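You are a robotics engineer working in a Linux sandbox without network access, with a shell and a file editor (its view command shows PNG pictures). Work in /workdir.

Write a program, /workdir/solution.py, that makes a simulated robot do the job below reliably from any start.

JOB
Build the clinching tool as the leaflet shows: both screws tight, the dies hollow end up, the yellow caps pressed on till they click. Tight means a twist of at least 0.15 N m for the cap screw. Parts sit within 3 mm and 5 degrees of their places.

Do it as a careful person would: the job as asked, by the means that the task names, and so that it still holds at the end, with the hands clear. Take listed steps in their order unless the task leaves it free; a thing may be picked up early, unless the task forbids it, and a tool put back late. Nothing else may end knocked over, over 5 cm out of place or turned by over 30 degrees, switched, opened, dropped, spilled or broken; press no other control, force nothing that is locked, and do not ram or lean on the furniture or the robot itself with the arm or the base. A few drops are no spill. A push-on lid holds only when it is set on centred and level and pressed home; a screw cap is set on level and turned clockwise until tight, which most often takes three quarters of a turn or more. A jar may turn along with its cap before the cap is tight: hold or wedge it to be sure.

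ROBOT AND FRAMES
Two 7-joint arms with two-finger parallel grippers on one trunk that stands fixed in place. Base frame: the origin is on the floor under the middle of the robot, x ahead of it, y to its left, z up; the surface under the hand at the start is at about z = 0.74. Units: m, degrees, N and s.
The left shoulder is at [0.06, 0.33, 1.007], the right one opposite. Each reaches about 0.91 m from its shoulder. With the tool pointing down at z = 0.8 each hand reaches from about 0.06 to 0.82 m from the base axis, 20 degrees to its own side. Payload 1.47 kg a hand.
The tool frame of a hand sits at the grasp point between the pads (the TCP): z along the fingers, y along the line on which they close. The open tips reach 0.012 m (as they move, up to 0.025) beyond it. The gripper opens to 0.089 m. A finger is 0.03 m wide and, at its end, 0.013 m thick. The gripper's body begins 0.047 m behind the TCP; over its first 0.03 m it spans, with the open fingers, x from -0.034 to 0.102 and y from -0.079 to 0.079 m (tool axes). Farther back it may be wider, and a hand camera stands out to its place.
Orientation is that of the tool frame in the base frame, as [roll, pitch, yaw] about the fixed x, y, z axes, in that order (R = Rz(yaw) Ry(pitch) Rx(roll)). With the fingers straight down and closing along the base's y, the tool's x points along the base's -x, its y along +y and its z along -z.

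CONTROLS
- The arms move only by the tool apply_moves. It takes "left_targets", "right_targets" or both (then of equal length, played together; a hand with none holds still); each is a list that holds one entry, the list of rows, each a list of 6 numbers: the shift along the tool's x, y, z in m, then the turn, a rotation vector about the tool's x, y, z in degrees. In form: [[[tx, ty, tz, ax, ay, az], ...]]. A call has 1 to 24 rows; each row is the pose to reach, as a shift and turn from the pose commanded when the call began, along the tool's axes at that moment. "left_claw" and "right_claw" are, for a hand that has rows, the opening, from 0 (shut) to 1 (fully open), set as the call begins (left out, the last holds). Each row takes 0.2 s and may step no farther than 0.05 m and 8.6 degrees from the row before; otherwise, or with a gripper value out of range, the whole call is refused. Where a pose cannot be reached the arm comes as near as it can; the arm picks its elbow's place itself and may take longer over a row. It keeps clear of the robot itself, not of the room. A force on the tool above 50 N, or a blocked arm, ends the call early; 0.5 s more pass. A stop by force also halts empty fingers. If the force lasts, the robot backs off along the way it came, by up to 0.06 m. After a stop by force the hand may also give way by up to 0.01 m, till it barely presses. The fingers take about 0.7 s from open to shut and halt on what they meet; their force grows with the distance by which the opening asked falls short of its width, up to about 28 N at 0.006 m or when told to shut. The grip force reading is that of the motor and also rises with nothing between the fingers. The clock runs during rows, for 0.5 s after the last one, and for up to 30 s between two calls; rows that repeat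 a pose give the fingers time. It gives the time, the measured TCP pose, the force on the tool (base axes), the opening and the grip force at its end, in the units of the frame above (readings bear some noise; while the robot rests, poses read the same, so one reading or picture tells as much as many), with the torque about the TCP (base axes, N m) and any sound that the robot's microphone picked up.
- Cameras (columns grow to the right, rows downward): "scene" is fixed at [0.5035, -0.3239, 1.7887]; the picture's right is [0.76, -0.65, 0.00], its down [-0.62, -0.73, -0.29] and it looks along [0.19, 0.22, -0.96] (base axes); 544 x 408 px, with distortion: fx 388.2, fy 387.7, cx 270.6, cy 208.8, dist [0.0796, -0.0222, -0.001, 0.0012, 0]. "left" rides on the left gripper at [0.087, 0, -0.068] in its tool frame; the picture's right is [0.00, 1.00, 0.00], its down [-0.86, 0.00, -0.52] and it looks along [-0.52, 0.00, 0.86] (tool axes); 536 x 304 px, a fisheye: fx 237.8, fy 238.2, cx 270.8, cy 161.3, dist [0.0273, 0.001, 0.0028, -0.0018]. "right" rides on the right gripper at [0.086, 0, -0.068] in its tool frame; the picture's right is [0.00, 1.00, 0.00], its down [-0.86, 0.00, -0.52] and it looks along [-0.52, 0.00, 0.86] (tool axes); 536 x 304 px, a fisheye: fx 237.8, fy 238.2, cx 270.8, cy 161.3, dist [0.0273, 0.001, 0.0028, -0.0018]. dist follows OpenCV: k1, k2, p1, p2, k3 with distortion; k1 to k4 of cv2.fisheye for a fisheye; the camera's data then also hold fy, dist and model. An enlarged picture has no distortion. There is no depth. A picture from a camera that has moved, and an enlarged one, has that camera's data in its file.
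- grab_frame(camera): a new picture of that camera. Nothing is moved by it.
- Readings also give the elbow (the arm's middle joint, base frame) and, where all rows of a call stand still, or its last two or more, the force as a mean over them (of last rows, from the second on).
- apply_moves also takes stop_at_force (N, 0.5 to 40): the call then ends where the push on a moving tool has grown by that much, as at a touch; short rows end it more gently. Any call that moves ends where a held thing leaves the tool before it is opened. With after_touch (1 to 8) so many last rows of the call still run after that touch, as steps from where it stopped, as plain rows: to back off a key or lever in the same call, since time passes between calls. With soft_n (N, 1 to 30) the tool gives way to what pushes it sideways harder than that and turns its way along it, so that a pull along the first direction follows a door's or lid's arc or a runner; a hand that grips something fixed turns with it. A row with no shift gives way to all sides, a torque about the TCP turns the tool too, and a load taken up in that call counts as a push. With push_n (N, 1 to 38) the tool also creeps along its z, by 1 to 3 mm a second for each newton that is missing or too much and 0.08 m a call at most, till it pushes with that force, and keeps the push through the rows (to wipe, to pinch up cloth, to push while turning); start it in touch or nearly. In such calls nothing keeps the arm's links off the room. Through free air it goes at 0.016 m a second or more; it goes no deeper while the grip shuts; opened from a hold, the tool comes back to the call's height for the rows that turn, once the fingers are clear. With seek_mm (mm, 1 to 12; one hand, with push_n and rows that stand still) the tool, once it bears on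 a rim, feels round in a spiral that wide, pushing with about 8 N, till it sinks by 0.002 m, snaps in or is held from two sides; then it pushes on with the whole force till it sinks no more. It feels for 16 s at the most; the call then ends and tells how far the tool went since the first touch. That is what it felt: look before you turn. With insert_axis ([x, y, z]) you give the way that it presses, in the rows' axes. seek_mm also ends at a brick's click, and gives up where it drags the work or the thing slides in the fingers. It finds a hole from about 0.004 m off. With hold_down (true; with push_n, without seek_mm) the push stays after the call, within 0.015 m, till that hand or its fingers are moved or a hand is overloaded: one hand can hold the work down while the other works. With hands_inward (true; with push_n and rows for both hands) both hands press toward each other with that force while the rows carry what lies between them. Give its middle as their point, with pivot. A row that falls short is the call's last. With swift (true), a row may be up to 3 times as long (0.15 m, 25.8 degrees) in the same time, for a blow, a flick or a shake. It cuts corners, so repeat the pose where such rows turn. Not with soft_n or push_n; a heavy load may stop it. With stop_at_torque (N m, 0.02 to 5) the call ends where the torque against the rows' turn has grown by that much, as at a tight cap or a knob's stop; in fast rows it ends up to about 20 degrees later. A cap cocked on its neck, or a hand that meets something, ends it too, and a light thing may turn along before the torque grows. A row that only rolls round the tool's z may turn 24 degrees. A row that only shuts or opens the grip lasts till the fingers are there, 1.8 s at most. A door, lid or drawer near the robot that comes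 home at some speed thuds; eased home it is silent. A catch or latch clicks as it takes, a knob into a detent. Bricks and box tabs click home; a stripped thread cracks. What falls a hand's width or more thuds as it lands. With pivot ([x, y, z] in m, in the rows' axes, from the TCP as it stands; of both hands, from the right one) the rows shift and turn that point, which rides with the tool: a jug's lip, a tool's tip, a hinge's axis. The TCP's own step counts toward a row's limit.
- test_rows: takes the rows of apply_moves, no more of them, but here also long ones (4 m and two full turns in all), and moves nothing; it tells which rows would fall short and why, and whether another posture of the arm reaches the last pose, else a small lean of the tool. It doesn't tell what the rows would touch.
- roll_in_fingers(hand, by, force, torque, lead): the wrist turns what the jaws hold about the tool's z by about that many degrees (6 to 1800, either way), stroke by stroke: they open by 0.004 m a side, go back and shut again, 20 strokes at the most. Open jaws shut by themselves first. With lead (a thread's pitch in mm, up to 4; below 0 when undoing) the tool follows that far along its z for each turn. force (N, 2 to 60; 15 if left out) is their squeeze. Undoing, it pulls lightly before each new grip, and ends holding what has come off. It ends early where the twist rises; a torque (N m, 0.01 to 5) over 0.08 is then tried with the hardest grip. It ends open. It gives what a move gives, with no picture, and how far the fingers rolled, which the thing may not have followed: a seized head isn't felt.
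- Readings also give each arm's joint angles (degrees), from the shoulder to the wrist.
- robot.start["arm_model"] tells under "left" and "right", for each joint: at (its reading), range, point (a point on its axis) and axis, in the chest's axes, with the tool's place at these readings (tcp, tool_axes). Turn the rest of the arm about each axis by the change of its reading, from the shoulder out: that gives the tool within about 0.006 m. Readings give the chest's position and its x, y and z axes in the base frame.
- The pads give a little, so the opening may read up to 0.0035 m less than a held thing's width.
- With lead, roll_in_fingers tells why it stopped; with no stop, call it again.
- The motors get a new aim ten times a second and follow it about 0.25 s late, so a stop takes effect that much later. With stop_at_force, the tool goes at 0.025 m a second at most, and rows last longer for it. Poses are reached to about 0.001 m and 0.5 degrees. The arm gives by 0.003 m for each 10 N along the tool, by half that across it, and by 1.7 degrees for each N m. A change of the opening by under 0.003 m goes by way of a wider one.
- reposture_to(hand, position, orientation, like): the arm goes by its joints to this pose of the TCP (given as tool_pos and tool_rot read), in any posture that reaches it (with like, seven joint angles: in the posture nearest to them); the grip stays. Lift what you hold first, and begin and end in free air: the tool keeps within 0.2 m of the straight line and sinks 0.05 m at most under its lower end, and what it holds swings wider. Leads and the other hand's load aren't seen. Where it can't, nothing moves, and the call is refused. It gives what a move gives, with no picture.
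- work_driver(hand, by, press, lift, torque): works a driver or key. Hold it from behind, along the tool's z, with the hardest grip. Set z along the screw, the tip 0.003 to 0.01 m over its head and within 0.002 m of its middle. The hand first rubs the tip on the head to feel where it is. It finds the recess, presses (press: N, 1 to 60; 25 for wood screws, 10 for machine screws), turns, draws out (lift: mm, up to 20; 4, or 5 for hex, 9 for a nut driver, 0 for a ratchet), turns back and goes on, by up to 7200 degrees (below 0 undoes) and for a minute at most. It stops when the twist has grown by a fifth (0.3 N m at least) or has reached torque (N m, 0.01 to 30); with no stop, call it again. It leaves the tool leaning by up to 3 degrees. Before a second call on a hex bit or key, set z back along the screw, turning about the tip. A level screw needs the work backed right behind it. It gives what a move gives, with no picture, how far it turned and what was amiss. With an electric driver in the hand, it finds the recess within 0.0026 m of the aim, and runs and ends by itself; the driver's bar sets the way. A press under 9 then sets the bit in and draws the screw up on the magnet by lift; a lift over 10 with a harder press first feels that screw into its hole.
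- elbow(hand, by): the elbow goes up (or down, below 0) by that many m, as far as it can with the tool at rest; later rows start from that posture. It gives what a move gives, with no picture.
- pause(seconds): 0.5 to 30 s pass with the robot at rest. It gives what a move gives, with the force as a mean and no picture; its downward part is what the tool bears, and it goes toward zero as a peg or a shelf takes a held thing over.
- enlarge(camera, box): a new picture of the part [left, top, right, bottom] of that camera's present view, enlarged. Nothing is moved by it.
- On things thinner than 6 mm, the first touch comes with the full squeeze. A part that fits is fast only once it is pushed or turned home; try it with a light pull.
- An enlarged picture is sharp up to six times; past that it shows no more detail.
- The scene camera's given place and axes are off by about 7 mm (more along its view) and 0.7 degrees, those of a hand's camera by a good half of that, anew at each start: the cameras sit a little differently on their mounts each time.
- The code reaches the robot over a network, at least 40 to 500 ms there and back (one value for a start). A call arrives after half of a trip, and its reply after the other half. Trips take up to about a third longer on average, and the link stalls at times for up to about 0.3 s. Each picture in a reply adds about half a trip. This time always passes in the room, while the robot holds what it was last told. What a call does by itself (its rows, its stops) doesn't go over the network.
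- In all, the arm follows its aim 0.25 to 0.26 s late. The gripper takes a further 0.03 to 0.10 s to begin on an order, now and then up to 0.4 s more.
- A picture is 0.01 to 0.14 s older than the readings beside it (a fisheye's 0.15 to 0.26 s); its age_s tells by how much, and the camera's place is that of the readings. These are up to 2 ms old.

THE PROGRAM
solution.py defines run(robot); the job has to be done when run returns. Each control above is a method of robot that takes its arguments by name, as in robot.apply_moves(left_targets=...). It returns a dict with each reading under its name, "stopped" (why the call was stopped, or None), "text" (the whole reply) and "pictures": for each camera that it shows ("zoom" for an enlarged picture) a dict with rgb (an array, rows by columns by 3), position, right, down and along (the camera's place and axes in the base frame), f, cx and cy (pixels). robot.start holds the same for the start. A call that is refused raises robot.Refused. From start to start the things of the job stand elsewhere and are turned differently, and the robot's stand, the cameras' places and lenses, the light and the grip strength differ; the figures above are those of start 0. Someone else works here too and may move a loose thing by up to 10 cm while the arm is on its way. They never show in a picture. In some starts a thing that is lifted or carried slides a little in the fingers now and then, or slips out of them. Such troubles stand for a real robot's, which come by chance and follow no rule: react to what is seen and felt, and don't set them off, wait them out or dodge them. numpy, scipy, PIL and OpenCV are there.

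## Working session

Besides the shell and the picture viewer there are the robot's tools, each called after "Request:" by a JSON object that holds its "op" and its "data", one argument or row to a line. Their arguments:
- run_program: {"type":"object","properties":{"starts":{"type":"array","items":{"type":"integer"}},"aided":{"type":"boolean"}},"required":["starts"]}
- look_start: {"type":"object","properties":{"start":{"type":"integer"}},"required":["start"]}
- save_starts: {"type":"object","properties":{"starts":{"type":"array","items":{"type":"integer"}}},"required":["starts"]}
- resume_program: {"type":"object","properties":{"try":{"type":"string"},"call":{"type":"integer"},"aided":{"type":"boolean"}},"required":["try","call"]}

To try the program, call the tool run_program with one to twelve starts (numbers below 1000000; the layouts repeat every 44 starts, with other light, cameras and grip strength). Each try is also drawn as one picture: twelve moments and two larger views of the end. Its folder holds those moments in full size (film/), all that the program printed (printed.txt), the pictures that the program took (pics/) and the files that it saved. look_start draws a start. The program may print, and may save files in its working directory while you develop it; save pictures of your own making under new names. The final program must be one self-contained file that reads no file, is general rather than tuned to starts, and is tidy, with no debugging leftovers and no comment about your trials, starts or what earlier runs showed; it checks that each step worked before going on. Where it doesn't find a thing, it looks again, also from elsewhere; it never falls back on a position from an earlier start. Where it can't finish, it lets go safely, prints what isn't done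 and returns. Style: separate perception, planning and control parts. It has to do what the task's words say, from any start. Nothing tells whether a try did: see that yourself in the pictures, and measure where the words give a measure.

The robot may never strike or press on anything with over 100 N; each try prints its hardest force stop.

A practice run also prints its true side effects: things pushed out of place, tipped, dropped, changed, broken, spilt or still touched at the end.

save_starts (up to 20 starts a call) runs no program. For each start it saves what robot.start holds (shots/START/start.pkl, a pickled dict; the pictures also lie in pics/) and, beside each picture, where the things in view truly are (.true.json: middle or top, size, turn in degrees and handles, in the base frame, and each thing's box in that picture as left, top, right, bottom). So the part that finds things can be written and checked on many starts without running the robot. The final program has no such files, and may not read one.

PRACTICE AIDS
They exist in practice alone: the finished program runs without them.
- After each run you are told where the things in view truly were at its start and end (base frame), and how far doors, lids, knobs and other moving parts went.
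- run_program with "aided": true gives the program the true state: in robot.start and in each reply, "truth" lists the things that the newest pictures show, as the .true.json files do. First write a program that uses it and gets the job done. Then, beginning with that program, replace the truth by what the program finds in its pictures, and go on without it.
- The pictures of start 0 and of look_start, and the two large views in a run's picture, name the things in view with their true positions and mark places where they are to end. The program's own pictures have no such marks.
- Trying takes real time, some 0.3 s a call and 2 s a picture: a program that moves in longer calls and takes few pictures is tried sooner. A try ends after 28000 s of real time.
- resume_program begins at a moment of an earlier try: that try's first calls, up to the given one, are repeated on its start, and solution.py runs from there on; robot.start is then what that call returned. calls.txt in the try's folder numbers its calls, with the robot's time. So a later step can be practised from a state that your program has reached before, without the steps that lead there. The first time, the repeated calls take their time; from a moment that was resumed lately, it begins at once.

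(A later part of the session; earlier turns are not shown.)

```bash
cd /workdir; cat src/a_geometry.py src/b_models.py
```

```text
"""Builds the clinching tool with two arms and their hand cameras.

The file has five parts: geometry, models of the things, perception, planning and control.
Lengths are in metres and angles in degrees. A pose is a 4 x 4 matrix in the base frame, and
most functions also take stacks of poses.
"""
from dataclasses import dataclass, field
from functools import cached_property, lru_cache, partial

import cv2
import numpy as np
from scipy.linalg import block_diag
from scipy.spatial.transform import Rotation

# ======================================================================================
# Geometry
# ======================================================================================

UP = np.array([0.0, 0.0, 1.0])


def rotation(vectors):
    """Rotation matrices of rotation vectors given in degrees."""
    vectors = np.array(vectors, float)
    matrices = Rotation.from_rotvec(vectors.reshape(-1, 3), degrees=True).as_matrix()
    return matrices.reshape(vectors.shape[:-1] + (3, 3))


def rotation_vector(matrices):
    vectors = Rotation.from_matrix(matrices.reshape(-1, 3, 3)).as_rotvec(degrees=True)
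    return vectors.reshape(matrices.shape[:-1])


def frame(position=(0, 0, 0), axes=np.eye(3)):
    position, axes = np.asarray(position, float), np.asarray(axes, float)
    pose = np.zeros(np.broadcast_shapes(position.shape[:-1], axes.shape[:-2]) + (4, 4))
    pose[..., :3, :3], pose[..., :3, 3], pose[..., 3, 3] = axes, position, 1
    return pose


def turn(axis, degrees):
    """Poses that only turn about 'x', 'y' or 'z'."""
    return frame(axes=rotation(np.multiply.outer(degrees, np.eye(3)["xyz".index(axis)])))


def origin(pose):
    return pose[..., :3, 3]


def axes(pose):
    return pose[..., :3, :3]


def z_axis(pose):
    return pose[..., :3, 2]


def inverse(pose):
    back = axes(pose).swapaxes(-1, -2)
    return frame(-(back @ origin(pose)[..., None])[..., 0], back)


def mapped(pose, points):
    """Points given in a pose's own axes, in the frame that the pose is given in."""
    points = np.asarray(points, float)
    if points.ndim == 1:
        return axes(pose) @ points + origin(pose)
    return points @ axes(pose).swapaxes(-1, -2) + origin(pose)[..., None, :]


def shifted(pose, shift):
    return frame(origin(pose) + shift, axes(pose))


def twisted(pose, twist, about):
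    """A pose shifted by twist[:3] and turned by twist[3:] about a point."""
    spin = rotation(twist[..., 3:])
    return frame(about + twist[..., :3] + spin @ (origin(pose) - about), spin @ axes(pose))


def unit(vectors):
    return vectors / (np.linalg.norm(vectors, axis=-1, keepdims=True) + 1e-12)


def angle(a, b):
    return np.degrees(np.arccos(np.clip(np.sum(unit(a) * unit(b), -1), -1, 1)))


def tilt(pose):
    return angle(z_axis(pose), UP)


def swing(a, b):
    """Rotation vectors of the shortest turns that take direction a to direction b."""
    return unit(np.cross(a, b)) * angle(a, b)[..., None]


def heading(vectors):
    return np.degrees(np.arctan2(vectors[..., 1], vectors[..., 0]))


def wrapped(degrees):
    return (degrees + 180) % 360 - 180


def ticks(length, spacing, least=1):
    """Evenly spread fractions of a length, about a spacing apart."""
    count = max(least, round(length / spacing))
    return (np.arange(count) + 0.5) / count


def circle(radius, spacing):
    """Unit vectors round the z axis."""
    phase = 2 * np.pi * ticks(2 * np.pi * radius, spacing, 14)
    return np.stack([np.cos(phase), np.sin(phase), 0 * phase], 1)


def combinations(*choices):
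    """Every way to take one value from each choice, as one array per choice."""
    return [grid.ravel() for grid in np.meshgrid(*choices)]


def batches(indices, size):
    """Indices in parts of a limited size, which bounds the memory that work on them takes."""
    return np.array_split(indices, len(indices) // max(size, 1) + 1)


def rows_of(*columns):
    """Samples as one array of (sample, quantity, xyz)."""
    return np.stack(np.broadcast_arrays(*columns), 1)


class Box:
    """A solid between two corners, optionally moved as a whole."""

    def __init__(self, low, high, pose=frame(), rounding=0.0):
        self.half, self.rounding = np.abs(np.subtract(high, low)) / 2, rounding
        self.pose = pose @ frame(np.add(low, high) / 2)
        self.back = inverse(self.pose)
        signs = np.array([[x, y, z] for x in (-1, 1) for y in (-1, 1) for z in (-1, 1)])
        self.hull = mapped(self.pose, signs * self.half)

    def _placed(self, samples):
        samples = np.concatenate(samples) @ axes(self.pose).T
        samples[:, 0] += origin(self.pose)
        return samples

    def creases(self, spacing):
        """Samples of the edges: place, direction and the normals of the two faces."""
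        samples = []
        for i in range(3):
            along, first, second = np.roll(np.eye(3), -i, 0)
            run = np.outer(2 * ticks(2 * self.half[i], spacing) - 1, along)
            samples += [rows_of((run + a + b) * self.half, along, a, b)
                        for a in (first, -first) for b in (second, -second)]
        return self._placed(samples)

    def skin(self, spacing):
        """Samples of the faces: place and normal."""
        samples = []
        for i in range(3):
            normal, first, second = np.roll(np.eye(3), -i, 0)
            u, v = np.meshgrid(*(2 * ticks(2 * self.half @ side, spacing) - 1 for side in (first, second)))
            sheet = np.outer(u, first) + np.outer(v, second)
            samples += [rows_of((sheet + n) * self.half, n) for n in (normal, -normal)]
        return self._placed(samples)

    def depth(self, points):
        return np.min(self.half - abs(mapped(self.back, points)), -1)

    def crossing(self, points, eye, shrink):
        """Where the lines from the points to the eye enter and leave the solid."""
        points = mapped(self.back, points)
        rays = mapped(self.back, eye) - points + 1e-12
        ends = (np.array([[[-1]], [[1]]]) * (self.half - shrink) - points) / rays
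        return ends.min(0).max(1), ends.max(0).min(1)


class Cylinder:
    """A solid round a line that is parallel to z."""

    rounding = 0.0

    def __init__(self, radius, bottom, top, x=0.0, bevel=0.00015):
        self.radius, self.bottom, self.top, self.bevel = radius, bottom, top, bevel
        self.foot = np.array([x, 0.0, 0.0])
        self.hull = np.concatenate([self._ring(z, circle(radius, 0.006)) for z in (bottom, top)])

    def _ring(self, z, outward):
        return self.foot + z * UP + self.radius * outward

    def _heights(self, spacing):
        return self.bottom + (self.top - self.bottom) * ticks(self.top - self.bottom, spacing)

    def creases(self, spacing):
        out = circle(self.radius, spacing)
        return np.concatenate([rows_of(self._ring(z, out) - self.bevel * (out + face), np.cross(UP, out), out, face)
                               for z, face in ((self.bottom, -UP), (self.top, UP))])

    def flanks(self, spacing):
        """Points of the axis, each with a signed radius: the side on which its outline lies."""
        return [[*(self.foot + z * UP), side * self.radius] for z in self._heights(spacing) for side in (-1, 1)]

    def skin(self, spacing):
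        out = circle(self.radius, spacing)
        wall = [rows_of(self._ring(z, out), out) for z in self._heights(spacing)]
        ends = [rows_of(self._ring(z, 0.8 * out), face) for z, face in ((self.bottom, -UP), (self.top, UP))]
        return np.concatenate(wall + ends)

    def depth(self, points):
        aside = np.linalg.norm((points - self.foot)[:, :2], axis=1)
        return np.minimum.reduce([self.radius - aside, points[:, 2] - self.bottom, self.top - points[:, 2]])

    def crossing(self, points, eye, shrink):
        rays = eye - points + 1e-12
        flat, off = rays[:, :2], (points - self.foot)[:, :2]
        a, b = np.sum(flat * flat, 1), np.sum(flat * off, 1)
        root = np.sqrt(np.maximum(b * b - a * (np.sum(off * off, 1) - (self.radius - shrink) ** 2), 0))
        ends = (np.array([[self.bottom + shrink], [self.top - shrink]]) - points[:, 2]) / rays[:, 2]
        return np.maximum((-b - root) / a, ends.min(0)), np.minimum((-b + root) / a, ends.max(0))


class Shape:
    """Solids, and the rims of holes in them: (radius, x, z, +1 if it opens upward or -1)."""

    def __init__(self, solids, rims=()):
        self.solids, self.rims = solids, rims
        self.hull = np.concatenate([solid.hull for solid in solids])
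        self.centre = (self.hull.min(0) + self.hull.max(0)) / 2
        self.radius = np.linalg.norm(self.hull - self.centre, axis=1).max()
        self.spacing = spacing = max(self.radius / 20, 0.0015)
        creases = [solid.creases(spacing) for solid in solids]
        rounding = np.repeat([solid.rounding for solid in solids], [len(samples) for samples in creases])
        for radius, x, z, facing in rims:
            out = circle(radius, spacing)
            creases.append(rows_of([x, 0, z] + radius * out, np.cross(UP, out), facing * UP, facing * UP))
        self.creases = np.concatenate(creases)
        self.rounding = np.pad(rounding, (0, len(self.creases) - len(rounding)))
        flanks = [row for solid in solids if isinstance(solid, Cylinder) for row in solid.flanks(spacing)]
        self.flanks = np.reshape(flanks, (-1, 4))
        self._coarse = max(self.radius / 18, 0.003)

    @cached_property
    def skin(self):
        return np.concatenate([solid.skin(self._coarse) for solid in self.solids])

    @cached_property
    def cloud(self):
        """Points all over the surface, for keeping clear of it."""
        return np.concatenate([self.skin[:, 0]] + [s.creases(self._coarse)[:, 0] for s in self.solids])

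    def outline(self, eyes, every=1):
        """The edges as seen from each eye: places, directions and whether they face it."""
        creases, rounding, flanks = self.creases[::every], self.rounding[::every, None], self.flanks[::every]
        places = creases[:, 0] - rounding * (creases[:, 2] + creases[:, 3])
        first, second = (eyes @ creases[:, k].T > np.sum(creases[:, k] * places, 1) for k in (2, 3))
        places, facing = np.broadcast_to(places, (len(eyes), *places.shape)), first | second
        if rounding.any():      # a rounded edge shows only where the line of sight grazes it
            out = unit(np.cross(creases[:, 1], eyes[:, None] - places))
            places = places + rounding * out * np.sign(np.sum(out * (creases[:, 2] + creases[:, 3]), -1, keepdims=True))
            facing &= ~(first & second & (rounding[:, 0] > 0))
        toward = (eyes[:, None] - flanks[:, :3]) * [1, 1, 0]
        reach = np.linalg.norm(toward, axis=-1, keepdims=True) + 1e-9
        sine = np.minimum(np.abs(flanks[:, 3:]) / reach, 1)
        aside = toward[..., [1, 0, 2]] * [-1, 1, 0] * np.sqrt(1 - sine ** 2) * np.sign(flanks[:, 3:])
        sides = flanks[:, :3] + (toward * sine + aside) * np.abs(flanks[:, 3:]) / reach
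        directions = np.concatenate([creases[:, 1], np.tile(UP, (len(flanks), 1))])
        return np.concatenate([places, sides], 1), directions, np.concatenate([facing, sine[..., 0] < 0.7], 1)

    def encloses(self, points, depth):
        within = np.max([solid.depth(points) for solid in self.solids], 0) > depth
        for radius, x, _, _ in self.rims:
            within &= np.hypot(points[:, 0] - x, points[:, 1]) > radius + 3 * depth
        return within

    def hides(self, points, eye):
        hidden = np.zeros(len(points), bool)
        for solid in self.solids:
            enter, leave = solid.crossing(points, eye, 0.0002 + 0.35 * solid.rounding)
            hidden |= (leave > np.maximum(enter, 0) + 1e-9) & (enter < 1)
        return hidden


# ======================================================================================
# Models of the things
# ======================================================================================

TABLE, GREY, BEIGE, YELLOW, BLUE, RED = range(6)
TABLE_HEIGHT = 0.74


def slab(length, width, bottom, top, x=0.0, y=0.0):
    return Box((x - length / 2, y - width / 2, bottom), (x + length / 2, y + width / 2, top))


def bores(radius, xs, *faces):
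    return [(radius, x, z, facing) for x in xs for z, facing in faces]


def both(x):
    return -x, x


@dataclass(eq=False)
class Hold:
    """A stretch along the z of any of the frames, on which pads that close along its y can bear."""
    width: float
    bottom: float
    top: float
    frames: np.ndarray = field(default_factory=lambda: frame()[None])
    flat: bool = False


def by_the_ends(radius, length):
    return Hold(length, -radius, radius, frame(length / 2 * UP) @ turn("x", [90, -90]), flat=True)


@dataclass(eq=False)
class Kind:
    """A sort of thing. Its own z points up as it sits in the finished tool."""
    name: str
    shape: Shape
    colours: tuple
    period: int = 180           # the turn about its own z that leaves it the same; 0 if it is round
    count: int = 1
    bare: float = -np.inf       # below this height it is bare steel, whatever its colour
    deck: Box = None            # the solid on whose top other things may come to lie
    rolls: tuple = (0,)         # the turns about its own x at which it can rest
    stages: tuple = ()          # those at which it may be let go for a new grip, to rest or to tip over
    holds: tuple = ()           # none if it is fixed to the bench
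    weight: float = 0.0
    balance: float = 0.0        # the height of its centre of gravity

    @cached_property
    def coat(self):
        """The samples of its skin that have its colour."""
        return self.shape.skin[self.shape.skin[:, 0, 2] >= self.bare]


@dataclass(eq=False)
class Thing:
    kind: Kind
    pose: np.ndarray
    fitted: bool = False        # it is in its place in the tool
    doubtful: bool = False      # it wants a closer look

    @property
    def centre(self):
        return mapped(self.pose, self.kind.shape.centre)

    @property
    def hull(self):
        return mapped(self.pose, self.kind.shape.hull)

    @property
    def loose(self):
        return bool(self.kind.holds) and not self.fitted


BASE_TOP, BLOCK_TOP = 0.025, 0.043
SCREW_X, DIE_X, PILLAR_X = 0.040, 0.014, 0.084
THREAD_PITCH, THREAD_DEPTH, SCREW_LENGTH = 0.00125, 0.0057, 0.032

BASE_SLAB = slab(0.23, 0.11, 0.003, BASE_TOP)
BLOCK_SLAB = slab(0.108, 0.04, 0, 0.018)
PLATE_SLAB = slab(0.208, 0.044, 0, 0.016)
RACK_SLAB = slab(0.24, 0.05, 0.003, 0.018)
REST_FOOT = slab(0.149, 0.069, 0, 0.0037)

BASE = Kind("base", Shape(
    [slab(0.28, 0.12, 0, 0.003), BASE_SLAB] + [slab(0.08, 0.008, BASE_TOP, 0.031, y=y) for y in both(0.0244)],
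    bores(0.0081, both(PILLAR_X), (BASE_TOP, 1)) + bores(0.004, both(SCREW_X), (BASE_TOP, 1))),
    (GREY,), deck=BASE_SLAB)
LEAFLET = Kind("leaflet", Shape(
    [slab(0.42, 0.19, 0, 0.003),
     Box((-0.21, 0, 0), (0.21, 0.003, 0.305), frame((0, -0.0965, 0.0015)) @ turn("x", -30))]),
    (BEIGE, GREY), period=360)
RACK = Kind("rack", Shape([slab(0.272, 0.046, 0, 0.003), RACK_SLAB]), (BEIGE,), deck=RACK_SLAB)
REST = Kind("rest", Shape([REST_FOOT] + [slab(0.0155, 0.0655, 0.0037, 0.0256, x) for x in both(0.056)]),
            (BEIGE,), deck=REST_FOOT)
HOLDER = Kind("key holder", Shape([slab(0.0635, 0.0353, 0, 0.003), slab(0.0318, 0.0318, 0.003, 0.0495)],
                                  bores(0.0042, [0], (0.0495, 1))), (BEIGE,))

KEY = Kind("hex key", Shape([Cylinder(0.0031, 0, 0.1155),
                             Box((-0.0415, -0.009, 0.1155), (0.0415, 0.009, 0.1335), rounding=0.004)]),
           (RED,), bare=0.115, rolls=(0, 90, 180), stages=(90,), weight=1.0, balance=0.118,
           holds=(Hold(0.018, 0.118, 0.133, frame(np.outer([-0.008, 0, 0.008], [1, 0, 0])), flat=True),
                  Hold(0.006, 0.02, 0.11, turn("z", [90]))))
BLOCK = Kind("die block", Shape(
    [BLOCK_SLAB], bores(0.0044, both(SCREW_X), (0, -1), (0.018, 1)) + bores(0.0083, both(DIE_X), (0, -1), (0.018, 1))),
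    (GREY,), deck=BLOCK_SLAB, rolls=(0, 90), stages=(0, 45), weight=4.9, balance=0.009,
    holds=(Hold(0.04, 0, 0.018, flat=True),
           Hold(0.018, -0.02, 0.02, frame(0.009 * UP) @ turn("x", [90, -90]), flat=True)))
SCREW = Kind("cap screw", Shape([Cylinder(0.0038, 0, 0.024, bevel=0.0005), Cylinder(0.0065, 0.024, 0.032)],
                                bores(0.0036, [0], (0.032, 1))),
             (GREY,), 0, 2, rolls=(0, 35, 83, 180), stages=(0, 83, 110), weight=0.15, balance=0.02,
             holds=(Hold(0.013, 0.024, 0.032), Hold(0.0076, 0, 0.022),
                    Hold(0.033, -0.004, 0.004, frame((0.002, 0, 0.016)) @ turn("y", -7) @ turn("x", [90, -90]))))
DIE = Kind("die", Shape([Cylinder(0.008, 0, 0.03)], bores(0.0045, [0], (0.03, 1))),
           (YELLOW, BEIGE), 0, 2, rolls=(0, 90, 180), stages=(0, 12, 90, 110), weight=0.5, balance=0.015,
           holds=(Hold(0.016, 0, 0.03), by_the_ends(0.008, 0.03)))
PILLAR = Kind("pillar", Shape([Cylinder(0.008, 0, 0.02), Cylinder(0.016, 0.02, 0.025), Cylinder(0.008, 0.025, 0.0965),
                               Cylinder(0.005, 0.103, 0.104)]),
              (GREY,), 0, 2, rolls=(0, 96), stages=(0, 96), weight=2.0, balance=0.045,
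              holds=(Hold(0.016, 0.026, 0.096), Hold(0.016, 0, 0.019)))
SPRING = Kind("spring", Shape([Cylinder(0.0155, 0, 0.044)], bores(0.0086, [0], (0, -1), (0.044, 1))),
              (BLUE,), 0, 2, rolls=(0, 90), stages=(0, 90), weight=0.5, balance=0.022,
              holds=(Hold(0.031, 0, 0.044), by_the_ends(0.0155, 0.044)))
PLATE = Kind("punch plate", Shape(
    [PLATE_SLAB, Cylinder(0.011, 0.016, 0.046)]
    + [Cylinder(0.0053, -0.006, 0, x) for x in both(DIE_X)]
    + [Cylinder(0.0025, -0.014, -0.006, x) for x in both(DIE_X)],
    bores(0.0085, both(PILLAR_X), (0, -1), (0.016, 1))),
    (GREY,), deck=PLATE_SLAB, rolls=(0, 36, 90, 111, 180), stages=(36, 150), weight=4.6, balance=0.011,
    holds=(Hold(0.044, 0, 0.016, flat=True), Hold(0.022, 0.016, 0.046, turn("z", np.arange(0, 180, 30))),
           Hold(0.016, -0.022, 0.022, frame((0.04, 0, 0.008)) @ turn("x", [90, -90]), flat=True)))
CAP = Kind("yellow cap", Shape([Cylinder(0.013, 0, 0.0195)], bores(0.008, [0], (0, -1))),
           (YELLOW,), 0, 2, rolls=(0, 90, 180), stages=(0, 20, 90, 110), weight=0.1, balance=0.011,
           holds=(Hold(0.026, 0, 0.0195), by_the_ends(0.013, 0.0195)))

# Large and plainly coloured things come first, so that they explain their pixels away.
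KINDS = RACK, REST, HOLDER, KEY, PLATE, BLOCK, SPRING, PILLAR, CAP, DIE, SCREW


@dataclass(eq=False)
class Step:
    """One picture of the leaflet: where a kind goes, in the axes of the base."""
    kind: Kind
    xs: tuple
    height: float               # of the part's own origin when it has been put in
    entry: float                # how far above that it first meets what guides it
    push: float                 # the force that takes it home
    slack: float = 0.0          # it may be let go this far short, and drops the rest
    clicks: bool = False
    slides: bool = False        # nothing guides it along its own x
    roomy: bool = False         # it cannot jam, so where it stops early it bears on the rim


STEPS = (
    Step(BLOCK, (0,), BASE_TOP, 0.006, 6, slides=True),
    Step(SCREW, both(SCREW_X), BLOCK_TOP - 0.024 + THREAD_DEPTH, 0.0183, 5, slack=0.013, roomy=True),
    Step(DIE, both(DIE_X), BASE_TOP, 0.018, 12),
    Step(PILLAR, both(PILLAR_X), BASE_TOP - 0.02, 0.02, 12),
    Step(SPRING, both(PILLAR_X), 0.03, 0.079, 5, slack=0.02),
    Step(PLATE, (0,), 0.074, 0.035, 6),
    Step(CAP, both(PILLAR_X), 0.094, 0.015, 14, clicks=True))
KEY_RETURN = Step(KEY, (0,), 0.004, 0.0455, 4, slack=0.01, roomy=True)      # in the axes of its holder


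# The gripper, in the tool's axes.
FULL_GAP, PAD_WIDTH, PAD_LENGTH = 0.0889, 0.03, 0.04
CAMERA_PLACE = np.array([0.0865, 0.0, -0.0678])


def fingertip(gap):
    """How far the tips reach beyond the TCP at an opening."""
    return np.sqrt(0.055 ** 2 - (gap / 2 - 0.0089) ** 2) - 0.03


@lru_cache(maxsize=None)
def gripper(gap):
    half, tip = gap / 2, fingertip(gap)
    fingers = [Box((-0.015, s * half, tip - PAD_LENGTH), (0.015, s * (half + 0.013), tip)) for s in both(1)]
    knuckles = [Box((-0.016, s * half, -0.047), (0.016, s * (half + 0.033), tip - PAD_LENGTH)) for s in both(1)]
    body = [slab(0.072, 0.11, -0.16, -0.047), slab(0.016, 0.162, -0.09, -0.045), slab(0.09, 0.09, -0.3, -0.16),
            slab(0.057, 0.04, -0.122, -0.08, x=-0.0285)]
    camera = [slab(0.085, 0.036, -0.13, -0.06, x=0.0725)]
    return fingers + knuckles + body + camera


@lru_cache(maxsize=None)
def gripper_in_view(gap):
    return Kind("gripper", Shape(gripper(gap)[:6]), (GREY,))
```

```bash
cd /workdir; cat src/d_bench.py src/e_planning.py
```

```text
class Bench:
    """What is known of the things on the bench."""

    def __init__(self, outline, things=()):
        self.outline, self.things = outline, list(things)
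        self.vacancy = None         # the seat that is being filled, as the thing that belongs there

    def all(self, kind):
        return [thing for thing in self.things if thing.kind is kind]

    def others(self, *things):
        return [thing for thing in self.things if thing not in things]

    def covers(self, spots):
        return inside(self.outline, spots) > 0.005

    def surfaces(self):
        """The levels on which things can lie, each with a test of which spots it covers."""
        def over(thing, spots):
            deck = thing.kind.deck
            return np.all(abs(mapped(inverse(thing.pose @ deck.pose), spots))[..., :2] < deck.half[:2], -1)

        yield TABLE_HEIGHT, self.covers
        for thing in self.things:
            if thing.kind.deck and thing.kind.deck.half[2] > 0.004 and tilt(thing.pose) < 3:
                yield mapped(thing.pose, thing.kind.deck.hull)[:, 2].max(), partial(over, thing)

    def candidates(self, kind, views, hint):
        """Things of a kind that the pictures may show, rated; the plainer explanations first."""
        if self.vacancy and self.vacancy.kind is kind and (seen := self.find_on_seat(kind, self.vacancy.pose, views)):
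            yield quality(seen, views, self.things) - 0.15, seen
        for level, where in self.surfaces():
            yield search_at_rest(kind, views, self.things, self.outline, where, level)
            if not kind.holds:
                return
        if hint:
            score, thing = rated(loosen(hint, views, self.things), views, self.things, self.outline)
            yield 0.9 * score, thing
        score, thing = search_anyhow(kind, views, self.things, self.outline, self.covers)
        yield 0.85 * score, thing

    def discover(self, kind, views, hint=None):
        """Looks in the pictures for one more thing of a kind, and notes it."""
        best, found = LIKELY, None
        for score, thing in self.candidates(kind, views, hint):
            if score > best:
                best, found = score, thing
            if best > SURE:
                break
        if found:
            shown = support(found, showing(views, found), self.things)[1]
            found.doubtful = best < SURE or tilt(found.pose) > 60 or shown < 1.5
            self.things.append(found)
        return found

    def complete(self, views, kinds=KINDS):
        """Looks in the pictures for all that is missing."""
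        for kind in kinds:
            while len(self.all(kind)) < kind.count and self.discover(kind, views):
                pass

    def level_under(self, thing):
        foot = thing.hull[:, 2].min()
        levels = [level for level, where in self.surfaces() if level < foot + 0.005 and where(thing.centre)]
        return max(levels, default=TABLE_HEIGHT)

    def track(self, thing, views):
        """Fits a thing anew where it was. False if the pictures say that it is not there."""
        others, level = self.others(thing), self.level_under(thing)
        at_rest = rested(thing, level)
        if rows_needed(thing.pose, at_rest, 0.0035, 0.5) > 1:       # it leans on or stands in something
            score, seen = refit(thing, views, others, [(thing.pose, [0.001, 0.001, 0.0005, 1, 1, 2], 0)])
            if score < SURE and quality(loosen(thing, views, others), views, others) > score + 0.2:
                return False
        else:
            score, seen = refit(thing, views, others, [(at_rest, [0.003, 0.003, 1e-5, 0.001, 0.001, 5], 0)])
            if score < SURE:
                afresh = settle(thing, views, others, level)
                if quality(afresh, views, others) > score + 0.05:
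                    score, seen = quality(afresh, views, others), afresh
        if score > POSSIBLE:
            thing.pose = faced(seen, views, others).pose
        return score > POSSIBLE

    def find_on_seat(self, kind, seat, views, *ignored):
        """The thing of a kind that is on a seat or stuck over it, if the pictures show one."""
        others, spread = self.others(*ignored), [0.003 if kind is BLOCK else 0.0003, 0.0003, 0.004, 0.3, 0.3, 1]
        rises = 0, -0.003, 0.003, 0.006, 0.01, 0.015
        seeds = [(shifted(seat, rise * UP), spread, 0.04 * bool(rise)) for rise in rises]
        score, seen = refit(Thing(kind, seat), views, others, seeds, seat)
        return faced(seen, views, others) if score > LIKELY else None

    def question(self, views):
        """Marks the loose things that the pictures contradict."""
        for thing in self.things:
            score, shown = support(thing, views, self.others(thing))
            thing.doubtful |= thing.loose and shown > 0.5 and score < LIKELY


def fit_in_hand(thing, view, others):
    """Finds where a held thing sits in the fingers, between which it may have slid down or turned."""
    across, down = view.tool[:3, 1], way_in(view.tool)
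    pads = frame(mapped(view.tool, 0.018 * UP), np.stack([np.cross(across, down), across, down], 1))
    slips = [(frame((0, 0, slid)), 0.04) for slid in (0.003, -0.003, 0.006, 0.01, 0.015)]
    slips += [(frame((aside, 0, 0)), 0.08 + 20 * abs(aside)) for aside in (0.003, -0.003, 0.006, -0.006, 0.01, -0.01)]
    slips += [(turn("y", pitch), 0.06) for pitch in (5, -5, 12, -12, 25, -25)]
    firm, sliding = ([0.0004, 0.0003, play, 0.3, 2, 0.5] for play in (0.001, 0.003))
    seeds = [(thing.pose, firm, 0)]
    seeds += [(pads @ slip @ inverse(pads) @ thing.pose, sliding, handicap) for slip, handicap in slips]
    if thing.kind.period:
        seeds += [(pose, firm, 0.06) for pose in thing.pose @ turn("z", [5, -5, 12, -12, 21, -21, 30, -30])]
    score, seen = refit(thing, [view], others, seeds, pads)
    if score < 0.5:
        slips = np.random.default_rng(0).uniform([-0.015, 0, -0.01, -80], [0.015, 0, 0.05, 80], (30000, 4))
        poses = pads @ turn("y", slips[:, 3]) @ frame(slips[:, :3]) @ inverse(pads) @ thing.pose
        seeds = [(poses[best], [0.003, 0.0003, 0.003, 0.3, 5, 0.5], 0.15)
                 for best in peaks(rough_scores(thing.kind, poses, [view], 5), slips * [1, 1, 1, 0.001], 0.01, 12)]
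        score, seen = ranked([(score, seen), refit(thing, [view], others, seeds, pads)])[0]
    if score > POSSIBLE:
        thing.pose = seen.pose
    return score


# ======================================================================================
# Planning: where a hand can go, how it takes hold of a thing, and from where it looks
# ======================================================================================

JAW_PLAY = 0.006            # between an open pad and the thing
HEADROOM = 0.02
MOST_LEAN, MOST_SPIN = 56, 140


class Relief:
    """The heights of the bench and its things on a grid. What is above it can be lowered straight to there."""

    CELL, CORNER, SIZE = 0.002, (0.0, -1.2), (700, 1200)

    def __init__(self, things):
        self.things = things
        self.height = np.full(self.SIZE, TABLE_HEIGHT, np.float32)
        self._widened = {}
        for thing in things:
            low = np.maximum(self._cell(thing.hull.min(0) - self.CELL), 0)
            high = np.add(self._cell(thing.hull.max(0) + self.CELL), 1)
            window = self.height[low[0]:high[0], low[1]:high[1]]
            plan = (np.indices(window.shape).reshape(2, -1).T + low) * self.CELL + self.CORNER
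            back, sky = inverse(thing.pose), thing.centre + 1000 * UP
            for solid in thing.kind.shape.solids:
                enter, leave = solid.crossing(mapped(back, np.pad(plan, [(0, 0), (0, 1)])), mapped(back, sky), -0.0002)
                np.maximum(window, np.where(leave > enter, leave * sky[2], 0).reshape(window.shape), out=window)

    def _cell(self, points):
        return [((points[..., k] - self.CORNER[k]) / self.CELL + 0.5).astype(np.int32) for k in (0, 1)]

    def _under(self, grid, points):
        row, column = self._cell(points)
        return grid.take(row * self.SIZE[1] + column, mode="clip")

    def lift(self, points, margin):
        """By how much each set of points must rise to clear all that is within a margin beside it."""
        if margin not in self._widened:
            disc = cv2.getStructuringElement(cv2.MORPH_ELLIPSE, (2 * round(margin / self.CELL) + 1,) * 2)
            self._widened[margin] = cv2.dilate(self.height, disc)
        return np.max(self._under(self._widened[margin], points) - points[..., 2], -1)

    def free_radius(self, spots):
        distance = cv2.distanceTransform(np.uint8(self.height < TABLE_HEIGHT + 0.001), cv2.DIST_L2, 5)
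        return self._under(distance, spots) * self.CELL


@lru_cache(maxsize=None)
def probes(width):
    """Points on a gripper that is open for a width: on its pads, on its knuckles and on the rest."""
    gap = min(width + 2 * JAW_PLAY, FULL_GAP)
    boxes = gripper(gap)
    pads = np.concatenate([box.creases(0.004)[:, 0] for box in boxes[:2]])
    pads = pads[pads[:, 2] > fingertip(gap) - 0.025] + (fingertip(width) - fingertip(gap)) * UP
    knuckles, body = (np.concatenate([part(spacing)[:, 0] for box in group for part in (box.creases, box.skin)])
                      for group, spacing in ((boxes[:4], 0.012), (boxes[4:], 0.024)))
    return pads, knuckles[knuckles[:, 2] < fingertip(gap) - 0.02], body


class Reach:
    """What one arm can reach with its elbow up."""

    def __init__(self, shoulder):
        self.shoulder = shoulder
        self.refused = []           # poses of the tool that the robot said it would fall short of

    def wrist(self, tools):
        """Where the wrist joint is, and how far the hand is spun from pointing its camera outward."""
        along = z_axis(tools)
        back = origin(tools) - 0.247 * along
        outward = unit((back - self.shoulder) * [1, 1, 0])
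        outward = unit(outward - along * np.sum(outward * along, -1, keepdims=True))
        return back - 0.076 * outward, heading(np.einsum("...i,...ij->...j", outward, axes(tools)))

    def strain(self, tools, rise=0.0):
        """How awkward poses are, also when raised somewhat; infinite where they are out of reach."""
        wrist, spin = self.wrist(tools)
        lean = angle(z_axis(tools), -UP)
        spans = np.stack([np.linalg.norm(wrist + up * UP - self.shoulder, axis=-1) for up in (0, rise)])
        near, far = spans.min(0), spans.max(0)
        stretch = np.maximum(far - 0.59, 0) + np.maximum(0.2 - near, 0)
        cost = (lean / 30) ** 2 + 0.4 * (spin / 100) ** 2 + stretch / 0.04
        possible = (lean < MOST_LEAN) & (abs(spin) < MOST_SPIN) & (near > 0.115) & (far < 0.634)
        for pose in self.refused:
            alike = np.einsum("...ij,ij->...", axes(tools), axes(pose)) > 1 + 2 * np.cos(np.radians(25))
            possible &= ~alike | (np.linalg.norm(origin(tools) - origin(pose), axis=-1) > 0.1)
        return np.where(possible, cost, np.inf)

    def bulk(self, tools, width):
        """Points on the gripper's body and under the wrist."""
        housing = np.concatenate([0.055 * circle(0.055, 0.025) - 0.03 * UP, 0.03 * circle(0.03, 0.025) - 0.06 * UP])
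        return np.concatenate([mapped(tools, probes(width)[2]), self.wrist(tools)[0][..., None, :] + housing], -2)

    def course(self, start, end):
        """Poses on an arc round the shoulder, a row apart, that keep the hand's spin within its range."""
        def polar(tool):
            offset = origin(tool) - self.shoulder
            local = axes(turn("z", -heading(offset)) @ tool)
            lean = swing(-UP, local[:, 2])
            spin = heading(rotation(-lean) @ local[:, 0])
            return np.r_[heading(offset), np.hypot(*offset[:2]), tool[2, 3], spin, lean]

        def poses(count):
            values = np.linspace(polar(start), polar(end), count + 1)
            local = frame(values[:, 1:3] @ [[1, 0, 0], [0, 0, 1]], rotation(values[:, 4:])) @ turn("z", values[:, 3])
            return shifted(turn("z", values[:, 0]) @ local @ turn("x", 180), self.shoulder * [1, 1, 0])

        fine = poses(40)
        return poses(max(1, int(np.ceil(40 * rows_needed(fine[:-1], fine[1:]).max()))))

    def flight(self, relief, start, end, width, load):
        """A course that keeps above everything. The load is a cloud of points in the tool's axes."""
        poses = self.course(start, end)
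        points = np.concatenate([self.bulk(poses, width), mapped(poses, np.concatenate([*probes(width)[:2], load]))], 1)
        lifts = relief.lift(points, 0.026)
        for thing in relief.things:
            if thing.loose:     # it may have been moved since it was seen
                near = np.linalg.norm((points - thing.centre)[..., :2], axis=-1) < 0.1 + thing.kind.shape.radius / 2
                lifts = np.maximum(lifts, np.max(np.where(near, thing.hull[:, 2].max() - points[..., 2] - 0.01, -1), 1))
        needed = poses[:, 2, 3] + np.maximum(lifts + HEADROOM, 0)
        poses[:, 2, 3] = np.minimum(np.maximum.accumulate(needed), np.maximum.accumulate(needed[::-1])[::-1])
        return np.concatenate([poses, end[None]])


def rows_needed(start, end, stride=0.042, sweep=7.6):
    turned = np.linalg.norm(rotation_vector(axes(inverse(start) @ end)), axis=-1)
    return np.maximum(np.linalg.norm(origin(end) - origin(start), axis=-1) / stride, turned / sweep)


SIGHT = unit(np.array([-0.37, 0.0, 0.93]))      # the middle of the camera's view past the open fingers


def viewpoints(reach, relief, start, point, distance, direction=-UP, spin=None):
    """Poses for a look at a point, roughly along a direction, with their costs; the best first."""
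    spins, tilts, ranges = combinations(np.arange(-120, 121, 20), np.arange(-40, 56, 8), [1, 1.2, 1.45])
    tools = turn("z", heading(point - reach.shoulder) + spins) @ turn("x", 180) @ turn("y", tilts)
    sight = axes(tools) @ SIGHT
    tools = shifted(tools, point - distance * ranges[:, None] * sight - axes(tools) @ CAMERA_PLACE)
    points = np.concatenate([reach.bulk(tools, FULL_GAP), mapped(tools, probes(FULL_GAP)[0])], 1)
    cost = 0.5 * reach.strain(tools) + angle(sight, direction) / 12 + 4 * (ranges - 1)
    cost += rows_needed(start, tools) / 25 if spin is None else abs(spins - spin) / 25
    cost[relief.lift(points, 0.026) > -HEADROOM] = np.inf
    return [(cost[i], tools[i]) for i in np.argsort(cost) if np.isfinite(cost[i])]


@dataclass
class Grasps:
    """Ways to hold a kind of thing, one per row."""
    tools: np.ndarray           # the tool's pose in the thing's axes
    widths: np.ndarray
    bearings: np.ndarray        # how long a stretch of it lies well within the pads
    levers: np.ndarray          # from the middle of that stretch to the centre of gravity, in the tool's axes

    def __getitem__(self, index):
        return Grasps(self.tools[index], self.widths[index], self.bearings[index], self.levers[index])


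@lru_cache(maxsize=None)
def grasps_of(kind):
    found = []
    cloud = kind.shape.cloud[::len(kind.shape.cloud) // 500 + 1].astype(np.float32)
    for hold in kind.holds:
        tip, length = fingertip(hold.width), hold.top - hold.bottom
        heights = hold.bottom + length * ticks(length, max(0.004, length / 7))
        pitch, height, across, depth = combinations(np.arange(-170, 181, 10), heights,
                                                    [-0.011, -0.005, 0, 0.005, 0.011], [0.003, 0.006, 0.0095])
        tools = frame(np.outer(height, UP)) @ turn("y", pitch) @ turn("x", 180)
        tools = tools @ frame(np.c_[-across, 0 * across, depth - tip])
        line = mapped(inverse(tools), np.outer(hold.bottom + length * ticks(length, 0.001), UP))
        off_middle = abs(line - (tip - PAD_LENGTH / 2) * UP)
        within = np.minimum(PAD_WIDTH / 2 - off_middle[..., 0], PAD_LENGTH / 2 - off_middle[..., 2])
        share = np.clip(within / 0.004, 0, 1)
        bearings = share.mean(1) * length * (2 if hold.flat else 1)
        middles = np.sum(share[..., None] * line, 1) / share.sum(1, keepdims=True)
        for base in hold.frames:
            back = inverse(base @ tools)
            x, y, z = np.moveaxis(mapped(back.astype(np.float32), cloud), -1, 0)
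            in_a_finger = (abs(y) > hold.width / 2 + 0.001) & (abs(x) < PAD_WIDTH / 2 + 0.003) & (z < tip + 0.003)
            keep = ~np.any(in_a_finger | (z < -0.038), 1) & (bearings > 0.0024)
            levers = mapped(back, kind.balance * UP) - middles
            found.append([(base @ tools)[keep], np.full(keep.sum(), hold.width), bearings[keep], levers[keep]])
    return Grasps(*map(np.concatenate, zip(*found)))


def twins(kind, pose):
    """The poses in which a thing looks the same and that differ for a hand."""
    if kind.period:
        return pose @ turn("z", np.arange(0, 360, kind.period))
    if abs(z_axis(pose)[2]) > 0.9:
        return pose @ turn("z", np.arange(0, 360, 30))
    return pose @ turn("z", heading(axes(pose).T @ UP) + np.array([0, 180]))


def grasp_costs(reach, relief, kind, grasps, poses, rise, slack=0.0):
    """The cost of each grasp (rows) on a thing in each of some poses (columns); infinite where it won't do."""
    costs = np.full((len(grasps.widths), len(poses)), np.inf)
    upright = z_axis(grasps.tools) @ poses[:, 2, :3].T < -np.cos(np.radians(MOST_LEAN))
    for width in np.unique(grasps.widths):
        pads, knuckles, _ = probes(width)
        for pairs in batches(np.argwhere(upright & (grasps.widths == width)[:, None]), 400):
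            some = grasps[pairs[:, 0]]
            tools = poses[pairs[:, 1]] @ some.tools
            torque = kind.weight * np.sum(np.cross(some.levers, [0, 1, 0]) * tools[:, 2, :3], 1)
            lift = relief.lift(mapped(tools, pads), 0.002)
            cost = reach.strain(tools, rise) + (torque / (6 * some.bearings)) ** 2 + 2 * tools[:, 2, 1] ** 2
            cost += np.where(lift < slack - 0.0012, 400 * np.maximum(lift + 0.004, 0), np.inf)
            live = np.isfinite(cost)
            fingers, bulk = mapped(tools[live], knuckles), reach.bulk(tools[live], width)
            tight = np.maximum(relief.lift(fingers, 0.004), relief.lift(bulk, 0.012)) > slack - 0.004
            close = np.maximum(relief.lift(fingers, 0.012), relief.lift(bulk, 0.026)) > -0.01
            costs[tuple(pairs[live].T)] = np.where(tight, np.inf, cost[live] + close)
    return costs


def holding_costs(grasps):
    """Firm grasps with the thing on the tool's axis cost least."""
    off_axis = abs(origin(inverse(grasps.tools))[:, 0]) * z_axis(grasps.tools)[:, 2] ** 8
    return 0.012 / np.minimum(grasps.bearings, 0.03) + 25 * off_axis


def staging_poses(reaches, relief, outline, thing, rolls):
    """Poses on free spots of the bench in which a thing may be set down."""
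    spots = np.column_stack(combinations(np.arange(0.25, 0.9, 0.02), np.arange(-0.7, 0.7, 0.02), 0))
    room = np.minimum(relief.free_radius(spots), inside(outline, spots) - 0.02) - thing.kind.shape.radius
    spots, room = spots[room > 0.015], room[room > 0.015]
    if not len(spots):
        return
    distances = np.stack([np.linalg.norm((spots - reach.shoulder)[:, :2], axis=1) for reach in reaches])
    stretch = (np.maximum(abs(distances - 0.5) - 0.08, 0) / 0.07) ** 2
    crowding = 40 * np.maximum(0.1 - room, 0)
    errand = 2 * np.linalg.norm((spots - thing.centre)[:, :2], axis=1)
    for index in sorted({np.argmin(crowding + stretch.sum(0)), *np.argmin(crowding + errand + stretch, 1)}):
        for roll in rolls:
            yaws = np.arange(0, 360 if roll else thing.kind.period or 1, 45)
            yield from shifted(resting(thing.kind, roll, yaws, TABLE_HEIGHT), spots[index])


@dataclass
class Move:
    """A pick and a place by one arm."""
    cost: float
    arm: int = 0
    grasp: Grasps = None
    pick: np.ndarray = None     # the tool's pose
    goal: np.ndarray = None     # the thing's pose at the end
    seated: bool = False        # the goal is its seat, not a stop on the way


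def plan_move(reaches, bench, thing, seat=None, slack=0.0):
    """The next move that takes a thing toward a seat or, without one, out of the way."""
    kind, grasps, relief = thing.kind, grasps_of(thing.kind), Relief(bench.others(thing))
    holding = holding_costs(grasps)

    def end(pose, slack=0.0):
        poses = twins(kind, pose)
        costs = np.stack([grasp_costs(reach, relief, kind, grasps, poses, 0.06, slack) for reach in reaches])
        return costs.min(2), np.int8(costs.argmin(2)), poses

    def cheapest(first, last, seated=False):
        costs = first[0] + last[0] + holding
        best = np.unravel_index(costs.argmin(), costs.shape)
        grasp = grasps[best[1]]
        return Move(costs[best], best[0], grasp, first[2][first[1][best]] @ grasp.tools, last[2][last[1][best]], seated)

    here, stops = end(thing.pose), [] if seat is None else [(end(seat, slack), 0)]
    moves = [cheapest(here, stops[0][0], True) if stops else Move(np.inf)]
    if moves[0].cost > 6 and np.isfinite(here[0]).any():
        rolls = [roll for roll in kind.stages if roll < max(100, tilt(thing.pose))]
        for pose in sorted(staging_poses(reaches, relief, bench.outline, thing, rolls), key=tilt):
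            stage = end(pose)
            onward = tilt(pose) / 30 if seat is None else min(cheapest(stage, stop).cost + rest for stop, rest in stops)
            if tilt(pose) < tilt(thing.pose) - 20:      # any such step toward upright is a gain
                onward = min(onward, 30 + tilt(pose) / 10)
            stops.append((stage, onward + 3))
            moves.append(cheapest(here, stage))
            moves[-1].cost += onward + 3
    return min(moves, key=lambda move: move.cost)


def find_obstacle(reaches, bench, thing, seat, slack):
    """A loose thing that keeps another from being taken to its seat; the other itself if there is none."""
    def distance(other):
        gaps = np.linalg.norm(other.hull[:, None, :2] - np.r_[thing.hull, [origin(seat)]][:, :2], axis=-1)
        return gaps.min()

    near = sorted((other for other in bench.others(thing) if other.loose and other.kind is not KEY), key=distance)
    for count, other in enumerate(near[:4], 1):
        if distance(other) > 0.12:
            break
        if np.isfinite(plan_move(reaches, Bench(bench.outline, bench.others(*near[:count])), thing, seat, slack).cost):
            return other
    return thing


def plan_setting_down(reach, bench, thing, grasp, rolls):
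    """Poses in which a thing that is held can be set down, the best first."""
    relief = Relief(bench.others(thing))
    stages = staging_poses([reach], relief, bench.outline, thing, rolls)
    poses = [twin for pose in stages for twin in twins(thing.kind, pose)]
    costs = grasp_costs(reach, relief, thing.kind, grasp, np.reshape(poses, (-1, 4, 4)), 0.06)[0]
    return [poses[i] for i in np.argsort(costs) if np.isfinite(costs[i])]


def presses_on(thing):
    """Ways to set the shut fingertips on a thing's top, as grasps of no width."""
    cloud = mapped(thing.pose, thing.kind.shape.cloud)
    off_balance = np.linalg.norm((cloud - mapped(thing.pose, thing.kind.balance * UP))[:, :2], axis=1)
    top = cloud[np.argmax(cloud[:, 2] - 0.1 * off_balance)]
    spins, leans = combinations(np.arange(0, 360, 15), [-40, -25, -10, 0, 10, 25, 40])
    edges = np.outer(np.sign(leans), [-0.013, 0, 0]) + fingertip(0) * UP
    tools = frame(top) @ turn("z", spins) @ turn("x", 180) @ turn("y", leans) @ frame(-edges)
    return Grasps(inverse(thing.pose) @ tools, np.zeros(len(tools)), np.ones(len(tools)), np.zeros((len(tools), 3)))


def plan_drag(reaches, bench, thing):
    """A stroke of the fingertips on a thing's top that draws it to where it is easier to grip."""
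    kind, relief, presses = thing.kind, Relief(bench.others(thing)), presses_on(thing)
    cloud, moves = mapped(thing.pose, kind.shape.cloud), [Move(np.inf)]
    for shift in np.concatenate([length * circle(length, 1) for length in (0.02, 0.04, 0.07)]):
        poses = shifted(thing.pose, np.outer(np.linspace(0, 1, 5), shift))
        rubs = relief.lift(mapped(poses, kind.shape.cloud), 0)
        if rubs.max() > max(rubs[0], 0) + 0.002 or inside(bench.outline, cloud + shift).min() < 0.04:
            continue
        costs = np.stack([grasp_costs(reach, relief, kind, presses, poses, 0.04).max(1) for reach in reaches])
        if np.isfinite(costs.min()):
            arm, best = np.unravel_index(costs.argmin(), costs.shape)
            gripping = min(grasp_costs(reach, relief, kind, grasps_of(kind), twins(kind, poses[-1]), 0.06).min()
                           for reach in reaches)
            crowding = np.mean([relief.lift((cloud + shift)[:, None], margin) > 0.003 for margin in (0.012, 0.026)])
            moves.append(Move(costs.min() + min(gripping, 30) + 10 * crowding, arm, presses[best],
                              thing.pose @ presses.tools[best], poses[-1]))
    return min(moves, key=lambda move: move.cost)


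STROKE_STEP = 20


def stroke_costs(reach, relief, grasps, head, least=4):
    """The key's poses round a screw head, clockwise, and the costs (grasp, first pose, length) of strokes."""
    poses = frame(head) @ turn("z", -np.arange(0, 360, STROKE_STEP))
    single = grasp_costs(reach, relief, KEY, grasps, poses, 0.03)
    worst = np.maximum.accumulate(np.stack([np.roll(single, -k, 1) for k in range(13)], -1), -1)
    worst[..., :least] = np.inf
    return poses, worst - 0.15 * np.arange(13)


def plan_key(reaches, bench, key, heads):
    """The arm and the grip on the key's handle with which it can be turned in each of the heads.
    The hand's camera should see the tip past the handle."""
    grasps, relief, poses = grasps_of(KEY), Relief(bench.others(key)), twins(KEY, key.pose)
    grasps = grasps[(grasps.widths == KEY.holds[0].width) & (angle(z_axis(grasps.tools), -UP) < 25)]
    handle, cameras = KEY.shape.solids[1], mapped(grasps.tools, CAMERA_PLACE)
    crossings = [handle.crossing(cameras, height * UP, 0) for height in (0.01, 0.02, 0.03)]
    hidden = [4, 2, 0.5] @ np.array([leave > enter for enter, leave in crossings])
    costs = np.stack([grasp_costs(reach, relief, KEY, grasps, poses, 0.07) + (holding_costs(grasps) + hidden)[:, None]
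                      + sum(stroke_costs(reach, relief, grasps, head)[1].min((1, 2)) for head in heads)[:, None]
                      for reach in reaches])
    arm, grasp, twin = np.unravel_index(costs.argmin(), costs.shape)
    return Move(costs.min(), arm, grasps[grasp], poses[twin] @ grasps.tools[grasp], poses[twin], True)


def aligned(thing, goal):
    """The goal, for a round thing spun so that it takes the least turning to get there."""
    if thing.kind.period:
        return goal
    return frame(origin(goal), rotation(swing(z_axis(thing.pose), z_axis(goal))) @ axes(thing.pose))


def aligned_twin(thing, goal):
    """Of a goal and its twin, the one that is turned most like the thing."""
    return min(twins(thing.kind, goal), key=lambda twin: angle(twin[:3, 0], thing.pose[:3, 0]))


def way_in(tool):
    """The direction in which an open hand comes down on a thing: downward, but along the pads."""
    return unit(tool[:3, 1] * tool[2, 1] - UP)


def stand_off(tool, grasp, thing, relief, headroom=0.025):
    """The pose over a grasp at which the open pads are above the thing and all that is near them.
    Pads that are under an overhang of the thing come and go along the tool's axis."""
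    pads, back, way = mapped(tool, probes(grasp.widths)[0]), inverse(thing.pose), way_in(tool)
    if thing.kind.shape.hides(mapped(back, pads), mapped(back, origin(tool) - way)).any():
        way = z_axis(tool) / -tool[2, 2]
    return shifted(tool, -way * (max(relief.lift(pads, 0.014), 0.03) + headroom))


def jaw_gap(grasp):
    return grasp.widths + 2 * JAW_PLAY
```

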